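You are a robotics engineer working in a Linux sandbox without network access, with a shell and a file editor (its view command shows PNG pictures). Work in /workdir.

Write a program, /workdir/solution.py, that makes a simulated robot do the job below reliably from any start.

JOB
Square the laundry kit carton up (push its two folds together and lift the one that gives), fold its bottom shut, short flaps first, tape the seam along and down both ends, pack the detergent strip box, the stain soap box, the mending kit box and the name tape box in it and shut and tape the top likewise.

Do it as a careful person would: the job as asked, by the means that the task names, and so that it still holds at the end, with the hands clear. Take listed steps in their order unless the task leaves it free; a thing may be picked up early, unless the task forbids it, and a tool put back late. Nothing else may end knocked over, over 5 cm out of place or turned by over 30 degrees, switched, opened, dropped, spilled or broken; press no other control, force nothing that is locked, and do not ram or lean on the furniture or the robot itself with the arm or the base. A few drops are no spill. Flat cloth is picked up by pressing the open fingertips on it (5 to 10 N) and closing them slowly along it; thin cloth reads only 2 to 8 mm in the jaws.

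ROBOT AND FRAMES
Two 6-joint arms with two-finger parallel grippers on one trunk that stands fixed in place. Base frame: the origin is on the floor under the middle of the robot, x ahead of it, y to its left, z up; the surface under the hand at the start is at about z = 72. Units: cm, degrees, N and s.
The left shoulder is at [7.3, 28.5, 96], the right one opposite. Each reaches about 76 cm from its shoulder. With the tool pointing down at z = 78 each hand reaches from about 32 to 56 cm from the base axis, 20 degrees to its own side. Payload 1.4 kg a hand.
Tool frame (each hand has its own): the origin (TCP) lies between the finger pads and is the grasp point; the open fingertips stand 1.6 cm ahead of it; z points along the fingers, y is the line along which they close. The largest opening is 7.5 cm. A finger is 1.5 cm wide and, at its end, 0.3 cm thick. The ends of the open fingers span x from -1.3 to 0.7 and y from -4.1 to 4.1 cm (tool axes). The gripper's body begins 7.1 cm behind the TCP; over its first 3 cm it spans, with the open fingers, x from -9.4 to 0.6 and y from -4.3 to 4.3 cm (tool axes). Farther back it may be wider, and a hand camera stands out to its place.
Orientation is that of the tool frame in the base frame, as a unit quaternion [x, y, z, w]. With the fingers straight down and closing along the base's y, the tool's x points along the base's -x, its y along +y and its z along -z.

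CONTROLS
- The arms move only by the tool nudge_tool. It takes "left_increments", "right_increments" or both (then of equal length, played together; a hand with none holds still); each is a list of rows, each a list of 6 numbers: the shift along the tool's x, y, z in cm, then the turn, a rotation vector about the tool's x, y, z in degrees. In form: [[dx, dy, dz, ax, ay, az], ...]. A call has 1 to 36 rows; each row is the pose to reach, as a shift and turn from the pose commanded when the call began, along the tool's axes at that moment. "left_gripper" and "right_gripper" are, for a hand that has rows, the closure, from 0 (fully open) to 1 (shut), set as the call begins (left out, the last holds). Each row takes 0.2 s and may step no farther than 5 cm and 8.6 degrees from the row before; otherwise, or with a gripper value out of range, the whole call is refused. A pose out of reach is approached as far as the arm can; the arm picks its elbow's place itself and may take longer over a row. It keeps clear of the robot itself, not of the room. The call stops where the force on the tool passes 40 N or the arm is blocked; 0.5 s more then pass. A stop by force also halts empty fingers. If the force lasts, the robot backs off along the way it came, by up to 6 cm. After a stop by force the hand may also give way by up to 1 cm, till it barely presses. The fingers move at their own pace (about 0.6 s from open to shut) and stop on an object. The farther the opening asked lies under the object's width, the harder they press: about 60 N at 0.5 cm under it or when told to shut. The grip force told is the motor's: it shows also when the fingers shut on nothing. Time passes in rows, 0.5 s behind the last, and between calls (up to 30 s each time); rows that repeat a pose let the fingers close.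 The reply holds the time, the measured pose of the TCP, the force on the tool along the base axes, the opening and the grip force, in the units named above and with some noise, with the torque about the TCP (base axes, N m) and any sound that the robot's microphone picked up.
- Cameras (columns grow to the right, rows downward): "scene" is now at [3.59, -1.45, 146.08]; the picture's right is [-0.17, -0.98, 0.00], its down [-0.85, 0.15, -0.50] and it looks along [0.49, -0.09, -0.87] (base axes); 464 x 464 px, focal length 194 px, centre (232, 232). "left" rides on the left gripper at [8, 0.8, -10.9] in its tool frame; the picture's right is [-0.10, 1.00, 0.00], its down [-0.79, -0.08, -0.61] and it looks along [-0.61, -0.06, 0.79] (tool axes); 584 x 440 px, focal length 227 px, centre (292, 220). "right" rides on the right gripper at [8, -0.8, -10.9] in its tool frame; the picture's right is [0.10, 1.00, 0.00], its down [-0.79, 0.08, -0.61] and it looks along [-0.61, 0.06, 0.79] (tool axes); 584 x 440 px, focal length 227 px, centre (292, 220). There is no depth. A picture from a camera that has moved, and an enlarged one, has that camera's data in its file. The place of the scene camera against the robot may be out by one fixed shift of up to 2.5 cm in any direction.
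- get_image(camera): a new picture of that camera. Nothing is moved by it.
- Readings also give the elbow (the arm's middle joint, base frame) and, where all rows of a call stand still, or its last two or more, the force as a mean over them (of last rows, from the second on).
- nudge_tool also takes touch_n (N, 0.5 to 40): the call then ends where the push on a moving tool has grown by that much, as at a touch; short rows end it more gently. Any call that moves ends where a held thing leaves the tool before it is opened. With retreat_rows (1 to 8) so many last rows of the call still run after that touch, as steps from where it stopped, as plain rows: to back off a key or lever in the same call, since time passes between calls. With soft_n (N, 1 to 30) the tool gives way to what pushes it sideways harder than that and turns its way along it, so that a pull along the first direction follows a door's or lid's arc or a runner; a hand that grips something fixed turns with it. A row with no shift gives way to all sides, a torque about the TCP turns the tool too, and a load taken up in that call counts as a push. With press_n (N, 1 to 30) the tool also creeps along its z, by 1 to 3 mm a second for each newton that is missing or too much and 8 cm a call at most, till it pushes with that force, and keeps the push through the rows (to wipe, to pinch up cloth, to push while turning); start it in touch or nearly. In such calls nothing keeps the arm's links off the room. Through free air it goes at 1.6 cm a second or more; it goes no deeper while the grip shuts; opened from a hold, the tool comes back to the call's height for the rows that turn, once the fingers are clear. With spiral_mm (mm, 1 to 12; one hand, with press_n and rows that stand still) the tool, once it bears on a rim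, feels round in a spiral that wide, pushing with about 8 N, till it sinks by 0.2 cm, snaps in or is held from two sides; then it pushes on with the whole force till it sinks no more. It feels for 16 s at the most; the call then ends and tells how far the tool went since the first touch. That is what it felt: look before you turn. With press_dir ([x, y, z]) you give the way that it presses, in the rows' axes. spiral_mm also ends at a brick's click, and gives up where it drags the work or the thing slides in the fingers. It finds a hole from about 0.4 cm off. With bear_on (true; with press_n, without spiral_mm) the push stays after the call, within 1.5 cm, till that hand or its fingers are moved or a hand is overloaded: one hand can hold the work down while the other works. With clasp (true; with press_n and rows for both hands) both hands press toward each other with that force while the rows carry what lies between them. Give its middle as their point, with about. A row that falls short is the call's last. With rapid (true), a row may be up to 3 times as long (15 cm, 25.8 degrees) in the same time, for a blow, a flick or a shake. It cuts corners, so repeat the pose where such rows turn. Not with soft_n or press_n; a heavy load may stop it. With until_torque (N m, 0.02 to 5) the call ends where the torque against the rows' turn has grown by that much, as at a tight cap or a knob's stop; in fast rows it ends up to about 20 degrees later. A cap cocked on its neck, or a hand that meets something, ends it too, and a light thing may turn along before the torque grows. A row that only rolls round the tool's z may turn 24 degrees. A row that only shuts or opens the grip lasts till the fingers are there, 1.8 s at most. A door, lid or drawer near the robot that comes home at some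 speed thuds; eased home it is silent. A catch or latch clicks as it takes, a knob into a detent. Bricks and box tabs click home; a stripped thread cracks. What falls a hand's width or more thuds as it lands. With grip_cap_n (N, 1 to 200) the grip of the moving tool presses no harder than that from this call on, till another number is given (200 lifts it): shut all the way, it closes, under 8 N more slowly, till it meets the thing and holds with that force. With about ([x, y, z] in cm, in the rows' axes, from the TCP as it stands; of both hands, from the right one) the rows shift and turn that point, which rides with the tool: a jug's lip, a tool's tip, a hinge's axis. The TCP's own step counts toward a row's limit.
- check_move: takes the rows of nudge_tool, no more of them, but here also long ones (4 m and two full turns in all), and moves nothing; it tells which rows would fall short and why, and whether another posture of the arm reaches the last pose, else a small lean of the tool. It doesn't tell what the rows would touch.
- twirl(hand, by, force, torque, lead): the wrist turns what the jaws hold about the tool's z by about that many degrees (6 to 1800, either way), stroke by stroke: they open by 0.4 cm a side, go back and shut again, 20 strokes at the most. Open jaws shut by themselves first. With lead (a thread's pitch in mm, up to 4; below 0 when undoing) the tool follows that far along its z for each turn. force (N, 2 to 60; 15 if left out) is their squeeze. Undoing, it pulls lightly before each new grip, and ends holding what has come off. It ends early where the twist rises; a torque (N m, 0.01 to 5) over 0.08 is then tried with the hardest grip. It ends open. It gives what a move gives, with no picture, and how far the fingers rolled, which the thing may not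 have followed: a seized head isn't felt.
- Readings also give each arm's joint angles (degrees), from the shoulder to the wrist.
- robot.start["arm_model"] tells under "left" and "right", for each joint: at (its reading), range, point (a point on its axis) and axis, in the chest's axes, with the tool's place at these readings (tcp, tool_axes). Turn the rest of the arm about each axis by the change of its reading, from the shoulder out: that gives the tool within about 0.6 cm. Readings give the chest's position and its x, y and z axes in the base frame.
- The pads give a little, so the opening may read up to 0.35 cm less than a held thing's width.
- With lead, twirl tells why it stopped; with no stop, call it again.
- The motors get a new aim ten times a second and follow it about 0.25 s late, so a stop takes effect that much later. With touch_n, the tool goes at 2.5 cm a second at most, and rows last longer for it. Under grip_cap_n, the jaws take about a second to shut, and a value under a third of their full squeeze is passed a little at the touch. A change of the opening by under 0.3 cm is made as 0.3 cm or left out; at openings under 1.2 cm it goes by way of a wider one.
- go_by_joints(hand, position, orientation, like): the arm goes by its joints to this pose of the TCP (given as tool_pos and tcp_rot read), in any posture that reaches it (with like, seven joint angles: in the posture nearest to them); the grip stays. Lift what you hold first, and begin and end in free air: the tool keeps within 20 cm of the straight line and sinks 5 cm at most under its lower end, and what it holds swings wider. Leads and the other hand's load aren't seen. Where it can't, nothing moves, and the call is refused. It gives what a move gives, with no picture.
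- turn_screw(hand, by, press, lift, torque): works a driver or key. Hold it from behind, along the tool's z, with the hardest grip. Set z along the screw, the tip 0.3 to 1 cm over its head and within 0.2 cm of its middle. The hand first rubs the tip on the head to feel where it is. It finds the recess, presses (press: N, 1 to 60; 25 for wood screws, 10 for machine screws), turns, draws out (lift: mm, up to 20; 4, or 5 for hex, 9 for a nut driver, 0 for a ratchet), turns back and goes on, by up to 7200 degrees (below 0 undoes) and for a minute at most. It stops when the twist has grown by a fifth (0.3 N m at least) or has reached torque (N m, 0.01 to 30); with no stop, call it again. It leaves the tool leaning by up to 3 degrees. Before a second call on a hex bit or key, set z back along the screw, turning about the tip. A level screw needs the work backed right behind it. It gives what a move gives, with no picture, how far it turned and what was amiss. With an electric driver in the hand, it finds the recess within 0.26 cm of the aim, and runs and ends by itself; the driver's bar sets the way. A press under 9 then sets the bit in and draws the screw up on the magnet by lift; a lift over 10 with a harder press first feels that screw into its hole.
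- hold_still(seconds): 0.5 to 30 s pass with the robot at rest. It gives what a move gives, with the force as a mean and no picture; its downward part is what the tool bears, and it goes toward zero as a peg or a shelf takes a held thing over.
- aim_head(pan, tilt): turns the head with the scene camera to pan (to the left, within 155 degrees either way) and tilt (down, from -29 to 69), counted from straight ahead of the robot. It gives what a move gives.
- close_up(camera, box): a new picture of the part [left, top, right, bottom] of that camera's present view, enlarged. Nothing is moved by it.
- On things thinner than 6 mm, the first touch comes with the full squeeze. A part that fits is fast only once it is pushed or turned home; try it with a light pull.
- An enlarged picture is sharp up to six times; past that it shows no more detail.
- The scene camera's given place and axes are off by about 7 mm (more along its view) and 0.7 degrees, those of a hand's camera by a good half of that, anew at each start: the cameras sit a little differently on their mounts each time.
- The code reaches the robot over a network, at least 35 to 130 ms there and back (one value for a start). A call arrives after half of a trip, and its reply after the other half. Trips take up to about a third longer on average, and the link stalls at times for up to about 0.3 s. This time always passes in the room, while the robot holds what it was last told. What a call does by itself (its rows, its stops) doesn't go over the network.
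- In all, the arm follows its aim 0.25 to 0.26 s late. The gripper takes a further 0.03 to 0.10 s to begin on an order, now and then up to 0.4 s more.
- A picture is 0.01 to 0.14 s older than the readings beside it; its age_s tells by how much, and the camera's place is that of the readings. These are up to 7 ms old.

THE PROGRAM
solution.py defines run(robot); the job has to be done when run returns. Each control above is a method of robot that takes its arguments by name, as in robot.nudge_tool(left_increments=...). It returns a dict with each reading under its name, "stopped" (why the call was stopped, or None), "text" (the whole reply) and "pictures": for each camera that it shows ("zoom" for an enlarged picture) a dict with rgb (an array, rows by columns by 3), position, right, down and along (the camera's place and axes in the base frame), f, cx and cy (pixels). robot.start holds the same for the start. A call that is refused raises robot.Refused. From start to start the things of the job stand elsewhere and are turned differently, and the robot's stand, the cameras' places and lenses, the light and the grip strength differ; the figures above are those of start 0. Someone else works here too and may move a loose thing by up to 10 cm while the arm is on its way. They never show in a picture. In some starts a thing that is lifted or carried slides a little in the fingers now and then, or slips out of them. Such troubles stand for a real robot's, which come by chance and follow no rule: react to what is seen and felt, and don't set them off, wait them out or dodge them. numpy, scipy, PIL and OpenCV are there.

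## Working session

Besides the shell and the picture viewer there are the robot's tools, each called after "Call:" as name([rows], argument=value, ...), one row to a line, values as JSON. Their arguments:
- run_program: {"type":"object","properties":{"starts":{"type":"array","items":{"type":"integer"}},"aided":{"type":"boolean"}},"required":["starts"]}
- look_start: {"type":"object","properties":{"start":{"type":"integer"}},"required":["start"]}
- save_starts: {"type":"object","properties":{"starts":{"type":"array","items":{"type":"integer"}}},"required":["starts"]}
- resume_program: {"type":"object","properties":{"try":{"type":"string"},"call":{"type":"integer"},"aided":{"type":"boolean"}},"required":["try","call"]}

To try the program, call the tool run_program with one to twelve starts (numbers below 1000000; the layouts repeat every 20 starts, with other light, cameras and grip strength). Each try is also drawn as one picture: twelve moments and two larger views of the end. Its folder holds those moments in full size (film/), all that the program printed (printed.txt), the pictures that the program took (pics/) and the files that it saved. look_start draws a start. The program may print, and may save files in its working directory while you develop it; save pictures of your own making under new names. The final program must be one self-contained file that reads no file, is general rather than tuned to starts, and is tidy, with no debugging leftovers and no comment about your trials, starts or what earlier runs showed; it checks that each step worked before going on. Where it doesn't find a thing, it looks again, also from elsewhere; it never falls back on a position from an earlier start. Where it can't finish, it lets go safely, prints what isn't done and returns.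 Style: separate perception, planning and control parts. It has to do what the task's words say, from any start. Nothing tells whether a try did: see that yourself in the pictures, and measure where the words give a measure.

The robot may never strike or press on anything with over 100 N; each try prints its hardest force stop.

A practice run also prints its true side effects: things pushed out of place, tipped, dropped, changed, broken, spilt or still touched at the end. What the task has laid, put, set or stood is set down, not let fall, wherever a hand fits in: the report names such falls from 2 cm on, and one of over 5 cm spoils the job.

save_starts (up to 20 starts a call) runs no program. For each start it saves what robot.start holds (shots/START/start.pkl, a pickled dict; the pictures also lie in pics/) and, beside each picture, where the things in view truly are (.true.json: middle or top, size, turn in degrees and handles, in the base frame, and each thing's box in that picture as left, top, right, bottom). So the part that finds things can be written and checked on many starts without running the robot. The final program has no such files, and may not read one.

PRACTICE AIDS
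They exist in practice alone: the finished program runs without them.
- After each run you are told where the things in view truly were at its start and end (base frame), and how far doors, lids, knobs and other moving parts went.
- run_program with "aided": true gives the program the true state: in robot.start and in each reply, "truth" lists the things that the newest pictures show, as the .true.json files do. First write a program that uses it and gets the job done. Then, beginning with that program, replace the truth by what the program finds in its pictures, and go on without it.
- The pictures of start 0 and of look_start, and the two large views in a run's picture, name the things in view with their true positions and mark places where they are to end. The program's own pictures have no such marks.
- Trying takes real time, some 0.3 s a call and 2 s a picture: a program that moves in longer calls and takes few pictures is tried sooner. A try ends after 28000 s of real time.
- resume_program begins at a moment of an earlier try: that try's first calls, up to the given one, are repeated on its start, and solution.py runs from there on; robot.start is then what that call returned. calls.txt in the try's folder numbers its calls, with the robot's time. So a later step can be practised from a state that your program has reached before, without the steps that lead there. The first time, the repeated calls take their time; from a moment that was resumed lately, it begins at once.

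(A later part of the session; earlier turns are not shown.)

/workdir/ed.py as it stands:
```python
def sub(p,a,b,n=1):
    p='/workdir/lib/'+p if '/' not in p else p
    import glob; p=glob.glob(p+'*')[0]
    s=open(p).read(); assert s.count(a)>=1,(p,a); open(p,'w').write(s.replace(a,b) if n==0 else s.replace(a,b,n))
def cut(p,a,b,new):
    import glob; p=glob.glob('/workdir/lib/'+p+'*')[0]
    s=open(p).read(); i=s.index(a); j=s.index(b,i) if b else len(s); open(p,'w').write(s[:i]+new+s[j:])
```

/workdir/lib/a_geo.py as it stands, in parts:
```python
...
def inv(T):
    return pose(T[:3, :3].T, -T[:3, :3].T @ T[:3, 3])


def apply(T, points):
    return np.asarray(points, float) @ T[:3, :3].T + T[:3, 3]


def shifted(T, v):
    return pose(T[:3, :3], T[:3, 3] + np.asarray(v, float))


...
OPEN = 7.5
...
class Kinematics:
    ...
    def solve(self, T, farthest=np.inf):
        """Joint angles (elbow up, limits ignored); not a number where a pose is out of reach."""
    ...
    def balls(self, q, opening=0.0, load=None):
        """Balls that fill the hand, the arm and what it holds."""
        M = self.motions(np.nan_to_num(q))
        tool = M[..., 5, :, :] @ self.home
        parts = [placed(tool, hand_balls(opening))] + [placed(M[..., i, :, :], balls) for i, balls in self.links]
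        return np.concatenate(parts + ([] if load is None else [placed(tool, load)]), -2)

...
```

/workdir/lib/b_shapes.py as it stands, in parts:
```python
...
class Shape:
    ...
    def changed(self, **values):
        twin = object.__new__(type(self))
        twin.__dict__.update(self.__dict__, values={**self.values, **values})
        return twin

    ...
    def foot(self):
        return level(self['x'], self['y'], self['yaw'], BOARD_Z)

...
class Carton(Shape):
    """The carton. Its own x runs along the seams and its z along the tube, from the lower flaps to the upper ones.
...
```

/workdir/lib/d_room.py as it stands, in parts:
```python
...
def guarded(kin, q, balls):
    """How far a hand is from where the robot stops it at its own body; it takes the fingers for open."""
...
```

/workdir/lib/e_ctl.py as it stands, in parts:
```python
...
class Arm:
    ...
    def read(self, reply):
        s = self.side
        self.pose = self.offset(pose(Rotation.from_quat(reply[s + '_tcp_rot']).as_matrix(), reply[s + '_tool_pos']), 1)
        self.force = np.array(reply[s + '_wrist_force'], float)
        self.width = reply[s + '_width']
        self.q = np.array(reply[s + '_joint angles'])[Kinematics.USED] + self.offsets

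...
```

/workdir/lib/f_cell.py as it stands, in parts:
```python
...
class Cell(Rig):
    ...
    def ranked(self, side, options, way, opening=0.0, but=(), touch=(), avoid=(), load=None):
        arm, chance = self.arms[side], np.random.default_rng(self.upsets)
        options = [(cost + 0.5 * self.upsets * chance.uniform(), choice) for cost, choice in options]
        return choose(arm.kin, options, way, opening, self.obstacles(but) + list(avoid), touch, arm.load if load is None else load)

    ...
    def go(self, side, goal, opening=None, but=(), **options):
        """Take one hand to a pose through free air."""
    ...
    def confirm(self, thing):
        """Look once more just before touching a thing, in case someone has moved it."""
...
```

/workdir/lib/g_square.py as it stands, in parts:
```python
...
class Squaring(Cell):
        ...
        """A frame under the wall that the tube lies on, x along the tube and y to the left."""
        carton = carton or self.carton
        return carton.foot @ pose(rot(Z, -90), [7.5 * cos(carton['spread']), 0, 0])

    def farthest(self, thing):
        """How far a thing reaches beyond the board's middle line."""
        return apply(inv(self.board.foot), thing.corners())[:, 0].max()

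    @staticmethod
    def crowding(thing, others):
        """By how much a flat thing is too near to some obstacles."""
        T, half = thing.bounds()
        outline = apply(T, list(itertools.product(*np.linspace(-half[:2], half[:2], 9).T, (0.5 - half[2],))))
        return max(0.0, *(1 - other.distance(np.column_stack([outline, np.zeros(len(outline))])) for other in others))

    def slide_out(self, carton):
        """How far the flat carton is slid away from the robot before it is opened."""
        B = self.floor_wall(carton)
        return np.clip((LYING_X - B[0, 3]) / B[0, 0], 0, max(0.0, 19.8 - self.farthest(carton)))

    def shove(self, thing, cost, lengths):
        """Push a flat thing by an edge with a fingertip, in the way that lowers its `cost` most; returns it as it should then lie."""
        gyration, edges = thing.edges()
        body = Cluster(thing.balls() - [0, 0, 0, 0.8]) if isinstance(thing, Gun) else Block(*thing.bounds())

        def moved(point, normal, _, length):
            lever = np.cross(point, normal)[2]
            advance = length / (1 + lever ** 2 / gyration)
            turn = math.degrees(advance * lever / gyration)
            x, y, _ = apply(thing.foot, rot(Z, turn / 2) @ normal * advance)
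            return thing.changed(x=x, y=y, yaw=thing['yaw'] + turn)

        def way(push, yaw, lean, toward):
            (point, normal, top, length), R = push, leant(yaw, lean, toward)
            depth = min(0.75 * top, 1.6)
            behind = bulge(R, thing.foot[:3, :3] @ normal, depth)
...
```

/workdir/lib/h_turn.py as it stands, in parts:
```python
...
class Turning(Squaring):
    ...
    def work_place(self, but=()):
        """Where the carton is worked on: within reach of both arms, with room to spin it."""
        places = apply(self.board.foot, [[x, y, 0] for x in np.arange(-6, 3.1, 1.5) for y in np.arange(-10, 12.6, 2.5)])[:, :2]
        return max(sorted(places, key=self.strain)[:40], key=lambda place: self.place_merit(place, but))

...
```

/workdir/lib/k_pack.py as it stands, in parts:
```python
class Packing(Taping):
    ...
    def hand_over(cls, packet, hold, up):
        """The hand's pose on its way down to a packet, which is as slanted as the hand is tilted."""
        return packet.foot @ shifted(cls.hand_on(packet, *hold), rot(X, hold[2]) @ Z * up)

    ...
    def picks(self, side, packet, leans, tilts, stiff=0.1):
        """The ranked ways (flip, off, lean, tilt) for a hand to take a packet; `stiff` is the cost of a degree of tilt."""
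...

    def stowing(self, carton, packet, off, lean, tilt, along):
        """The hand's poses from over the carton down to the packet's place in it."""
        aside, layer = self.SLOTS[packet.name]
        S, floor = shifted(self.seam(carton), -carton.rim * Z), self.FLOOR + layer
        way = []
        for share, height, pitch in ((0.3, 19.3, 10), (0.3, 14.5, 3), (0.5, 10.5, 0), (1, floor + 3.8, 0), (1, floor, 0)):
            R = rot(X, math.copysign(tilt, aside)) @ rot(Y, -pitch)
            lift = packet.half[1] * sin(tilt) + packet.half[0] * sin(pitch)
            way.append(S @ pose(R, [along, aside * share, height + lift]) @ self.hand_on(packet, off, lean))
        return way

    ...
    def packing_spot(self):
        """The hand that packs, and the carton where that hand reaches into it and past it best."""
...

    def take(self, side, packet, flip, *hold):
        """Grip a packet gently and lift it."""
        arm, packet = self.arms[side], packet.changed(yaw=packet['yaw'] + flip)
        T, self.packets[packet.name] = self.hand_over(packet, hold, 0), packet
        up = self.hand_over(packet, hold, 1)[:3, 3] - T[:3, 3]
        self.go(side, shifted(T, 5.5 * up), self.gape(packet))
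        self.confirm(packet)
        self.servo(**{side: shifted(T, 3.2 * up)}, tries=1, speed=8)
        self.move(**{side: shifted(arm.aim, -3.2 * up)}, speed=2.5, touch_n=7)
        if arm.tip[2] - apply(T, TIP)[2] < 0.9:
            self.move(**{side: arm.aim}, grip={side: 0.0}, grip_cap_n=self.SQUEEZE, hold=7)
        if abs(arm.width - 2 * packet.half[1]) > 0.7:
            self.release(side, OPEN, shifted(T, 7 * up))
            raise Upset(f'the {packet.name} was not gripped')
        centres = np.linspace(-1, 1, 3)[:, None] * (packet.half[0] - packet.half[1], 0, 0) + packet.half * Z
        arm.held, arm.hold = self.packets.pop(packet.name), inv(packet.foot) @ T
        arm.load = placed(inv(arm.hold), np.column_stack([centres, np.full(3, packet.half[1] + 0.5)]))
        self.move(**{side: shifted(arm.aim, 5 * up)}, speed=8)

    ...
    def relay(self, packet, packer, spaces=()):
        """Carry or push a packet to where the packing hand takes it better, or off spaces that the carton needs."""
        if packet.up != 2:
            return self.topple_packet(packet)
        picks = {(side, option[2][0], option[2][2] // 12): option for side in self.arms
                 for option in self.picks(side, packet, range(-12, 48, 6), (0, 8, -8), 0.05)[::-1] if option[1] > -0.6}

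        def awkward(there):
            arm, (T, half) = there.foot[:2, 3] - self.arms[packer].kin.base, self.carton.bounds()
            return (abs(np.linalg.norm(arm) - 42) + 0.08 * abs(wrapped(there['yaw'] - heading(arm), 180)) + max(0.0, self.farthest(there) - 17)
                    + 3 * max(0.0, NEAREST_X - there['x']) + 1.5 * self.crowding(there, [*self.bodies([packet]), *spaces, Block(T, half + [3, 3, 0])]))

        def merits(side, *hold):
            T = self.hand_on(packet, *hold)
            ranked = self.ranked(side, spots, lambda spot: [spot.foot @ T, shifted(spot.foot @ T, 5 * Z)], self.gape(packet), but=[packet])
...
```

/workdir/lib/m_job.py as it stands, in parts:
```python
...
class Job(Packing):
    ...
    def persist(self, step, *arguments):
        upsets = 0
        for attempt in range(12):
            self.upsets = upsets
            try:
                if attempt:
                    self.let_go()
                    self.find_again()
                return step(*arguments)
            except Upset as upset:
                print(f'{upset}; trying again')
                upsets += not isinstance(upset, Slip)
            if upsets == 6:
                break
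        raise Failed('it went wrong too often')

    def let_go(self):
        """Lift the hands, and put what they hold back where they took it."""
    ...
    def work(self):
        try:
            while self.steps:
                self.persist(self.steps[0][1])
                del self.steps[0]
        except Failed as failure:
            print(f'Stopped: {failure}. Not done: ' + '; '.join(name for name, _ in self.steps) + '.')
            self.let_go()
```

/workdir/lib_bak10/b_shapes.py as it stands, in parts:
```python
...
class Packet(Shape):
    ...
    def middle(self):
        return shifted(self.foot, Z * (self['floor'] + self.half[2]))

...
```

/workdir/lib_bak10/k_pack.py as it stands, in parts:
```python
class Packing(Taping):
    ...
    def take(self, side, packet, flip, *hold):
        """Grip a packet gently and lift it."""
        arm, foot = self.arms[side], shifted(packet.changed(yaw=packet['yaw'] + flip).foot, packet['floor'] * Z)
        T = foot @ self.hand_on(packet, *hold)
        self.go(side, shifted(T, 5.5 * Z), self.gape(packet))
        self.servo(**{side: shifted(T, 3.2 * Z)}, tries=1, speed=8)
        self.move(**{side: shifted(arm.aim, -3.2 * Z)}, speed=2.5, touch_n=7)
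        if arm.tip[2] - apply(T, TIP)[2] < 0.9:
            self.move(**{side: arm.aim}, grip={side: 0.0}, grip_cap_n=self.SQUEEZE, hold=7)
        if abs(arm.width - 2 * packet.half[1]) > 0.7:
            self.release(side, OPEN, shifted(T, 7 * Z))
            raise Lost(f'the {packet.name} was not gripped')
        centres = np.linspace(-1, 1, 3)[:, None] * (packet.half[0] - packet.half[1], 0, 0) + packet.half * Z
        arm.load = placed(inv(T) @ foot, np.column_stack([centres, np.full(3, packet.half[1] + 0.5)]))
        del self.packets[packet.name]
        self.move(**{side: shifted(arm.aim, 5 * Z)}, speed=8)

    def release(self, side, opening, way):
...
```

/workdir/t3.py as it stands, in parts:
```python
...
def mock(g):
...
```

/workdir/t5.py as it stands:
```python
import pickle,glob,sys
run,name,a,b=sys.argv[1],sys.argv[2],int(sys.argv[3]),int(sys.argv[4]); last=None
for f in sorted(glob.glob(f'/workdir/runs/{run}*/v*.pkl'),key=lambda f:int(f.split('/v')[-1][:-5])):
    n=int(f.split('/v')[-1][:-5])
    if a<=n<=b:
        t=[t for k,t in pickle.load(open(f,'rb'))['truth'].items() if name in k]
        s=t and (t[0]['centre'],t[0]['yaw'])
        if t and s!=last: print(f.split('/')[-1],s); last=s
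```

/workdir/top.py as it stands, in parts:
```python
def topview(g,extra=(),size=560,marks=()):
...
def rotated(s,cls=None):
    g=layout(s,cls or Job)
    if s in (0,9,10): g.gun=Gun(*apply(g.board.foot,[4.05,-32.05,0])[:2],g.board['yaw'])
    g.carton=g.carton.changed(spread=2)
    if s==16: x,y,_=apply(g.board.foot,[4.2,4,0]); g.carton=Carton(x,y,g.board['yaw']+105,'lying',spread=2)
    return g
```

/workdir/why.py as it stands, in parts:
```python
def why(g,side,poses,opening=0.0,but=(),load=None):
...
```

View /workdir/v/m.png

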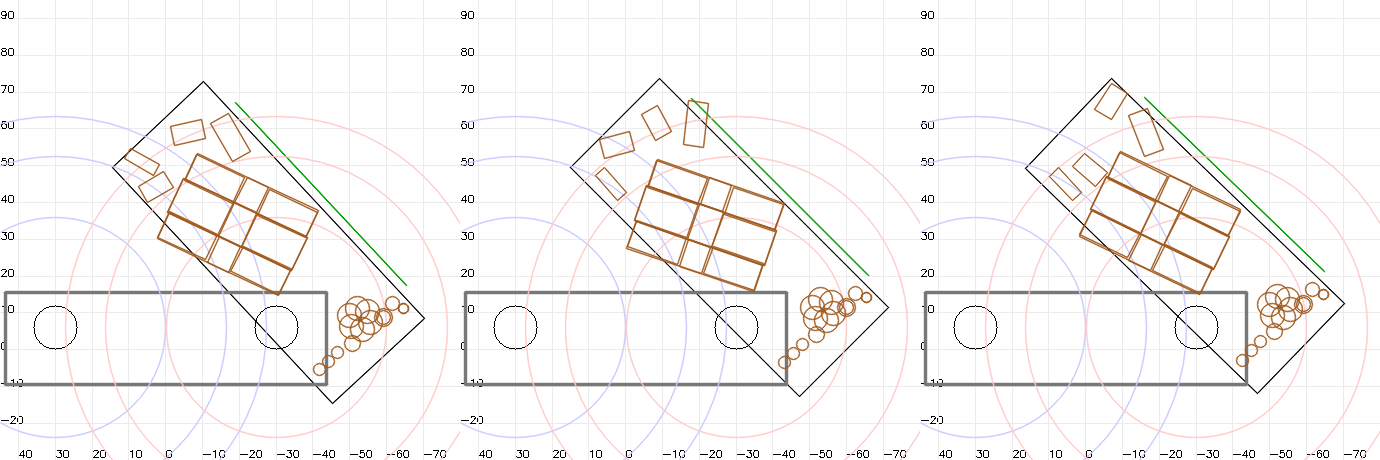

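```bash
cd /workdir; cut -c1-150 runs/144_start41/log.txt | tail -32; python3 t5.py 144_start41 "name tape box" 0 2000; cat > t4.py <<'EOF'
exec(open('t3.py').read().split('def dry')[0])
g=rotated(1); print(g.packets['name tape box'].values)
p=g.packets['name tape box']
a=topview(g,size=560)
g.carton=Carton(*g.work_place(),0,'upright'); side,sp=g.packing_spot(); g.carton=sp
for n in list(g.packets)[:3]: del g.packets[n]
for side in g.arms:
    for o in g.picks(side,p,range(-12,48,6),(0,8,-8,12,-12,16,-16),0.05)[:6]: print(side,round(o[1],1),o[2])
cv2.imwrite('v/m.png',np.hstack([a,topview(g,size=560)]))
EOF
python3 t4.py; cat why.py
```

```text
  stroke [ 0.1 -0.   0.1] [ 1. -0.  1.]
0.1 [-0.   0.   0.2] [-1.  1.  2.]
  pack name  -4.8 (0, 0, 12, -7)
  relay name  None -4.0 None None
  shove name  left -0.3 [-4.5 -0.   0. ] 9 [ 10.  34. 180.] 49.4 42.5
#535 L p=17.6,20.6,79.6 c=17.6,20.6,79.6 F=1,0,-1 Bb=90 Bt=-18 Fb=90 Ft=-19 Lb=95 Lt=-30 Rt=-29  STOP ow 8: the arm would meet the robot's body; short
  confirm name tape box 0.51 0.72 [3. 6.] 2
the name tape box has been moved; trying again
  pack name  -4.9 (0, 1.3, 24, 0)
  relay name  None -4.0 None None
  shove name  left -0.3 [-4.5 -0.   0. ] 9 [  9.  45. 180.] 50.5 44.0
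#552 L p=17.1,21.0,79.4 c=17.1,21.0,79.4 F=-1,0,0  STOP ow 5: the arm would meet the robot's body; short by 0.5 cm and q=[ 16.  41. 120.  63.  77.  19
  confirm name tape box 0.61 0.77 [2.9 6.5] 2
the name tape box has been moved; trying again
  pack name  -5.0 (0, 0, 12, -7)
  relay name  None -4.0 None None
  shove name  left -0.4 [-4.5 -0.   0. ] 9 [ 10.  45. 180.] 50.4 44.1
#570 L p=17.4,21.0,79.3 c=17.4,21.0,79.3 F=-0,0,-0  STOP ow 5: the arm would meet the robot's body; short by 0.4 cm and q=[ 16.  41. 120.  62.  77.  2
#574 L p=16.7,21.0,80.0 c=16.7,21.0,80.0 F=-1,0,0  STOP ow 2: the arm would meet the robot's body; short by 0.4 cm and q=[ 17.  40. 120.  64.  77.  21
#576 L p=16.8,20.9,80.4 c=16.8,20.9,80.4 F=-1,1,-0  STOP ow 1: the arm would meet the robot's body; short by 0.8 cm and q=[ 17.  39. 120.  64.  77.  2
  confirm name tape box 0.62 0.77 [3.  6.5] 2
the name tape box has been moved; trying again
  pack name  -4.9 (0, 1.3, 24, 0)
  relay name  None -4.0 None None
  shove name  left -0.2 [-4.5  0.2 -0. ] 9 [ 10.  45. 180.] 50.5 48.8
  confirm name tape box 0.65 0.66 [0. 6.] 2
  stroke [0.2 0.  0.5] [0. 0. 0.]
1.1 [0. 0. 1.] [-2.  1.  1.]
  pack name  -4.9 (0, 1.3, 24, 0)
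  relay name  None -4.0 None None
#605 1207s pack 33,-5,78/-22 Lb=95 | 33,-4/-20 90,-27,-20,-36,-20 
Stopped: the name tape box cannot be pushed within reach. Not done: pack the four boxes; fold the top shut; tape the top; put the tape gun back.
v002r.pkl ([19.8, 24.6, 74.1], 100.0)
v532l.pkl ([17.7, 17.3, 74.1], 90.0)
v604l.pkl ([16.9, 8.8, 74.1], 82.0)
{'x': 19.8, 'y': 24.6, 'yaw': 100.0}
left -0.7 (180, 0, -12, -16)
left -0.5 (180, 1.3, -12, -16)
left -0.8 (180, 0, -6, -16)
left -0.8 (0, 0, 18, 16)
left -0.6 (180, 1.3, -6, -16)
left -0.9 (180, 0, 0, -16)
right -1.7 (0, 1.3, 30, 12)
right -2.0 (0, 1.3, 30, 8)
right -2.3 (0, 0, 24, 8)
right -2.7 (0, 0, 36, 0)
right -2.9 (0, 0, 30, 0)
right -2.9 (0, 0, 42, 0)
def why(g,side,poses,opening=0.0,but=(),load=None):
    kin=g.arms[side].kin; out=[]
    for T in poses:
        q=kin.solve(T); balls=kin.balls(q,opening,load)
        d={'lim':kin.margin(q)/5,'wr':(70-abs(q[4]-90))/5,'sh':Cluster(np.array([[*kin.base,z,6.] for z in (92,96)])).distance(balls[:HAND_BALLS+4]),'plat':PLATFORM.distance(balls)}
        for i,o in enumerate(g.obstacles(but)): d[f'o{i}']=o.distance(balls)
        k=min(d,key=lambda k:np.nan_to_num(d[k],nan=-99)); out.append(f"{k}={d[k]:.1f}"+(f"{q.round()}" if k in('lim','wr') else ''))
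    return ' '.join(out)
```

View /workdir/v/m.png

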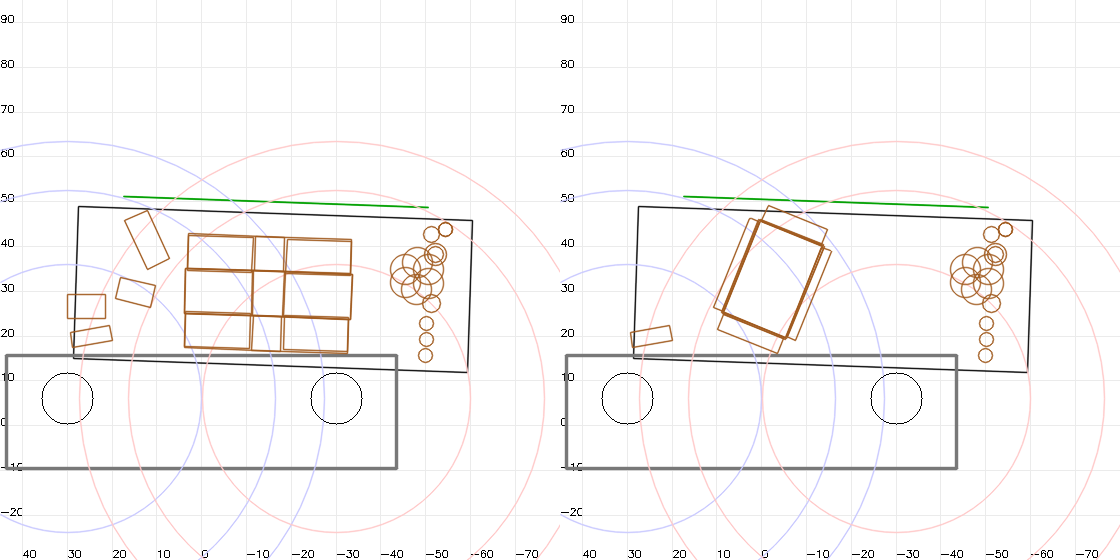

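```bash
cd /workdir; cat > e1.py <<'EOF'
from ed import *
cut('k_','    @staticmethod\n    def gape','    def stowing',
'''    @staticmethod
    def gape(packet, aside=0.0):
        return min(OPEN, 2 * (packet.half[1] + abs(aside)) + 2.2)

    @staticmethod
    def gripped(packet, flip, aside):
        """A packet as a hand takes it, from either end; fingers that come down `aside` of it draw it to their middle."""
        x, y, _ = apply(packet.foot, aside * Y)
        return packet.changed(x=x, y=y, yaw=packet['yaw'] + flip)

    def picks(self, side, packet, leans, tilts, stiff=0.1, aside=0.0):
        """The ranked ways ((flip, aside), off, lean, tilt) for a hand to take a packet; `stiff` is the cost of a degree of tilt."""
        def way(how, *hold):
            return [self.hand_over(self.gripped(packet, *how), hold, up) for up in (0, 3, 6)]

        options = [(abs(off) * 0.2 + abs(tilt) * stiff, ((flip, aside), off, lean, tilt))
                   for flip, off, lean, tilt in itertools.product((0, 180), (0, 1.3, -1.3, -2.6), leans, tilts)]
        return self.ranked(side, options, way, self.gape(packet, aside), but=[packet])

''')
sub('k_','''    def take(self, side, packet, flip, *hold):
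        """Grip a packet gently and lift it."""
        arm, packet = self.arms[side], packet.changed(yaw=packet['yaw'] + flip)
        T, self.packets[packet.name] = self.hand_over(packet, hold, 0), packet
        up = self.hand_over(packet, hold, 1)[:3, 3] - T[:3, 3]
        self.go(side, shifted(T, 5.5 * up), self.gape(packet))
        self.confirm(packet)
''','''    def take(self, side, found, how, *hold):
        """Grip a packet gently and lift it."""
        arm, packet = self.arms[side], self.gripped(found, *how)
        T = self.hand_over(packet, hold, 0)
        up = self.hand_over(packet, hold, 1)[:3, 3] - T[:3, 3]
        self.go(side, shifted(T, 5.5 * up), self.gape(packet, how[1]))
        self.confirm(found)
''')
sub('k_','''        arm.held, arm.hold = self.packets.pop(packet.name), inv(packet.foot) @ T
''','''        del self.packets[packet.name]
        arm.held, arm.hold = packet, inv(packet.foot) @ T
''')
sub('k_','''        picks = {(side, option[2][0], option[2][2] // 12): option for side in self.arms
                 for option in self.picks(side, packet, range(-12, 48, 6), (0, 8, -8), 0.05)[::-1] if option[1] > -0.6}
''','''        play, picks = OPEN / 2 - packet.half[1] - 0.65, {}
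        for aside, tilts in ((0.0, (0, 8, -8)), (math.copysign(play, packet.foot[0, 1]), (0, 6, -6, 11, -11))):
            picks = picks or {(side, option[2][0], option[2][2] // 12): option for side in self.arms
                              for option in self.picks(side, packet, range(-12, 48, 6), tilts, 0.05, aside)[::-1] if option[1] > -0.6}
''')
EOF
python3 e1.py; ./mkj; cat > t4.py <<'EOF'
exec(open('t3.py').read().split('def dry')[0])
g=rotated(1); mock(g)
p=g.packets['name tape box']
g.carton=Carton(*g.work_place(),0,'upright'); side,sp=g.packing_spot(); g.carton=sp
for n in list(g.packets)[:3]: del g.packets[n]
for side in g.arms:
    for o in g.picks(side,p,range(-12,48,6),(0,6,-6,11,-11),0.05,-1.4)[:7]:
        T=[g.hand_over(g.gripped(p,*o[2][0]),o[2][1:],u) for u in (0,3,6)]; k=g.arms[side].kin; q=k.solve(np.array(T))
        print(side,round(o[1],1),o[2],why(g,side,T,OPEN,[p]),guarded(k,q,k.balls(q,OPEN)).round(1))
g.relay(p,'left')
EOF
python3 t4.py
```

```text
left 0.1 ((180, -1.4), 0, -12, -11) plat=1.1 plat=1.7 o3=1.9 [0.1 0.7 1.2]
left 0.3 ((180, -1.4), 1.3, -12, -11) o3=0.4 o3=0.5 o3=0.8 [0.3 0.9 1.5]
left 0.0 ((180, -1.4), 0, -6, -11) plat=1.0 plat=1.6 plat=2.2 [0.  0.6 1.2]
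left 0.2 ((180, -1.4), 1.3, -6, -11) plat=1.2 o3=1.5 o3=1.4 [0.2 0.8 1.4]
left -0.1 ((180, -1.4), 0, 0, -11) plat=0.9 plat=1.5 plat=2.1 [-0.1  0.5  1.1]
left 0.1 ((180, -1.4), 1.3, 0, -11) plat=1.1 plat=1.7 o3=2.1 [0.1 0.7 1.3]
left -0.2 ((180, -1.4), 0, 6, -11) plat=0.8 plat=1.4 plat=2.0 [-0.2  0.4  1. ]
right -1.4 ((0, -1.4), 1.3, 30, 6) o3=-1.4 o3=-1.2 o3=-1.0 [-1.1 -0.5  0.1]
right -2.0 ((0, -1.4), 0, 24, 6) o3=-1.7 o3=-1.5 lim=-2.0[ 70.  73.  28.  60.  74. -26.] [-1.2 -0.5  0.3]
right -2.3 ((0, -1.4), 0, 24, 0) o3=-2.2 o3=-2.2 o3=-2.2 [-2.3 -1.7 -0.9]
right -1.8 ((0, -1.4), 1.3, 36, 11) o3=-1.8 o3=-1.5 o3=-1.2 [0.  0.5 1.1]
right -2.0 ((0, -1.4), 1.3, 36, 6) o3=-2.0 o3=-1.9 o3=-1.7 [-0.9 -0.4  0.2]
right -2.3 ((0, -1.4), 1.3, 36, 0) o3=-2.3 o3=-2.3 o3=-2.3 [-2.2 -1.6 -1. ]
right -2.4 ((0, -1.4), 1.3, 30, 0) o3=-1.8 o3=-1.8 o3=-1.8 [-2.4 -1.7 -1.1]
  relay name  left 0.9 ((180, -1.4), 0, -12, -11) [ 30.  24. -60.]
```

```bash
cd /workdir; sed -n 1,60p lib/e_ctl.py; cat lib/x4.py; sed -n 100,157p lib/dbg.py
```

```text
# ======================================================================================
# Control
# ======================================================================================

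class Failed(Exception):
    """A step could not be done."""


class Stuck(Failed):
    """No hand can get at a thing in the way that was meant."""


class Upset(Failed):
    """A step has to be begun afresh: a thing was moved, has slipped or was in the way."""


class Slip(Upset):
    """A held thing has left the fingers."""


class Refusal(Upset):
    """The robot did not take a call."""


class Arm:
    """One arm's state. Its poses are the true ones: `offsets` is what its joints stand off their readings."""

    def __init__(self, side, start):
        self.side, self.way = side, 1 if side == 'left' else -1
        self.kin = Kinematics(start['arm_model'][side], np.array(start['chest position']))
        self.offsets, self.busy, self.astray = np.zeros(6), False, False
        self.held, self.hold, self.load = None, None, None  # the thing as it lay, the hand's pose on it, balls that fill it
        self.read(start)
        self.aim = self.pose.copy()
        self.mount = inv(self.pose) @ camera_pose(start['pictures'][side])

    def offset(self, T, sign):
        q = self.kin.solve(T)
        moved = self.kin.forward(np.nan_to_num(q) + sign * self.offsets)
        return np.where(np.isnan(q).any(-1)[..., None, None], T, moved)

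    def calibrate(self, offsets, mount):
        aim, now = self.offset(np.array([self.aim, self.pose]), -1)
        self.kin.range = self.kin.range + offsets[:, None]
        self.offsets, self.q, self.mount = self.offsets + offsets, self.q + offsets, self.mount @ mount
        self.aim, self.pose = self.offset(np.array([aim, now]), 1)

    def read(self, reply):
        s = self.side
        self.pose = self.offset(pose(Rotation.from_quat(reply[s + '_tcp_rot']).as_matrix(), reply[s + '_tool_pos']), 1)
        self.force = np.array(reply[s + '_wrist_force'], float)
        self.width = reply[s + '_width']
        self.q = np.array(reply[s + '_joint angles'])[Kinematics.USED] + self.offsets

    @property
    def tip(self):
        return apply(self.pose, TIP)

def run(robot):
    logged(lambda: Job(robot).work())
        w = n.split()
        if 'now' in t and (n == 'c left wall' or (w[-1] == 'flap' and abs(t['now']) > 1.5)):
            if abs(t['now'] - g.__dict__.setdefault('shown', {}).get(n, 0)) > 2.5: s += f" {w[1][0].upper()}{w[2][0]}={t['now']:.0f}"; g.shown[n] = t['now']
    if g.carton: s += f" | {g.carton['x']:.0f},{g.carton['y']:.0f}/{wrapped(g.carton['yaw'], 180):.0f} " + ','.join(f'{g.carton[k]:.0f}' for k in ('spread',) + Carton.UPPER)
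    s += ' ' + ' '.join(sorted({w for h in g.heard for w in re.findall('rip|snap|thud|crack|click', h)})); g.heard = []
    print(s)
Cell.show = show
_fitted = fitted
def fitted(shape, views, *a, **k):
    r = _fitted(shape, views, *a, **k)
    if r[1] < 0.55 or Rig.VERBOSE: print('  fit', getattr(shape, 'name', type(shape).__name__)[:6], round(r[1], 2), len(views), getattr(shape, 'up', ''))
    return r
_ranked, _choose_pair = Cell.ranked, choose_pair
def plan(self, side, options, way, least=-0.5, **limits):
    _, left, choice, _ = self.ranked(side, options, way, **limits)[0]
    if left < 1 or Rig.VERBOSE: print('  plan', way.__qualname__.split('.')[1], side, round(left, 1), choice)
    if left < least: raise Failed(f'the {side} arm has no room for its next move')
    return choice
def choose_pair(*a, **k):
    r = _choose_pair(*a, **k)
    if r[0] < 1 or Rig.VERBOSE: print('  pair', round(r[0], 1), r[1:])
    return r
Cell.plan = plan
def steps(g, *names):
    for name in names:
        try: (getattr(g, name) if isinstance(name, str) else name)()
        except Failed as e: print('FAILED', e); g.show(); return False
        g.show(name if isinstance(name, str) else ''); g.mark()
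    return True
_move = Rig.move
Rig.SPLIT = False
def move(self, left=None, right=None, **k):
    n = max(len(w) if isinstance(w, list) else 1 for w in (left, right))
    if not Rig.SPLIT or n == 1 or k.get('spin') == 42: return _move(self, left, right, **k)
    for i in range(n):
        why = _move(self, *(w[min(i, len(w) - 1)] if isinstance(w, list) else w for w in (left, right)), **{**k, 'hold': k.get('hold', 0) * (i == n - 1)})
        if why: return why
Rig.move = move

_persist = Job.persist
def persist(self, step, *a):
    n = self.n
    try: return _persist(self, step, *a)
    finally:
      if self.n > max(n, getattr(self, 'last_shown', 0)) or step is self.steps[0][1]:
        self.n > getattr(self, 'last_shown', 0) and self.show(getattr(step, '__name__', '')[:6]); self.last_shown = self.n; self.left_steps = len(self.steps) - (step is self.steps[0][1]); self.mark()
Job.persist = persist
def go_on(robot, left=None, run='', at=None):
    g = resumed(Job, robot, run, at); g.steps = g.steps[-(left or g.left_steps):]
    return g
def logged(fn, n=2):
    import builtins
    log = open('log.txt', 'w'); say = builtins.print; last = []
    def quiet(*a, **k):
        say(*a, file=log, flush=True); last.append(' '.join(map(str, a))[:150])
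    globals()['print'] = quiet
    try: fn()
    finally: say('\n'.join(last[-n:]))
```

```bash
cd /workdir; cat > e1.py <<'EOF'
from ed import *
sub('m_',"            except Upset as upset:\n                print(f'{upset}; trying again')","            except (Upset, ValueError, IndexError) as upset:  # the last two: a fit or a plan had nothing to go by\n                print(f'{upset}; trying again')")
sub('m_',"""        except Failed as failure:
            print(f'Stopped: {failure}. Not done: ' + '; '.join(name for name, _ in self.steps) + '.')
            self.let_go()""","""        except Exception as failure:
            print(f'Stopped: {failure}. Not done: ' + '; '.join(name for name, _ in self.steps) + '.')
            with contextlib.suppress(Failed):
                self.let_go()""")
EOF
python3 e1.py; ./mkj
```

```text
(no output)
```

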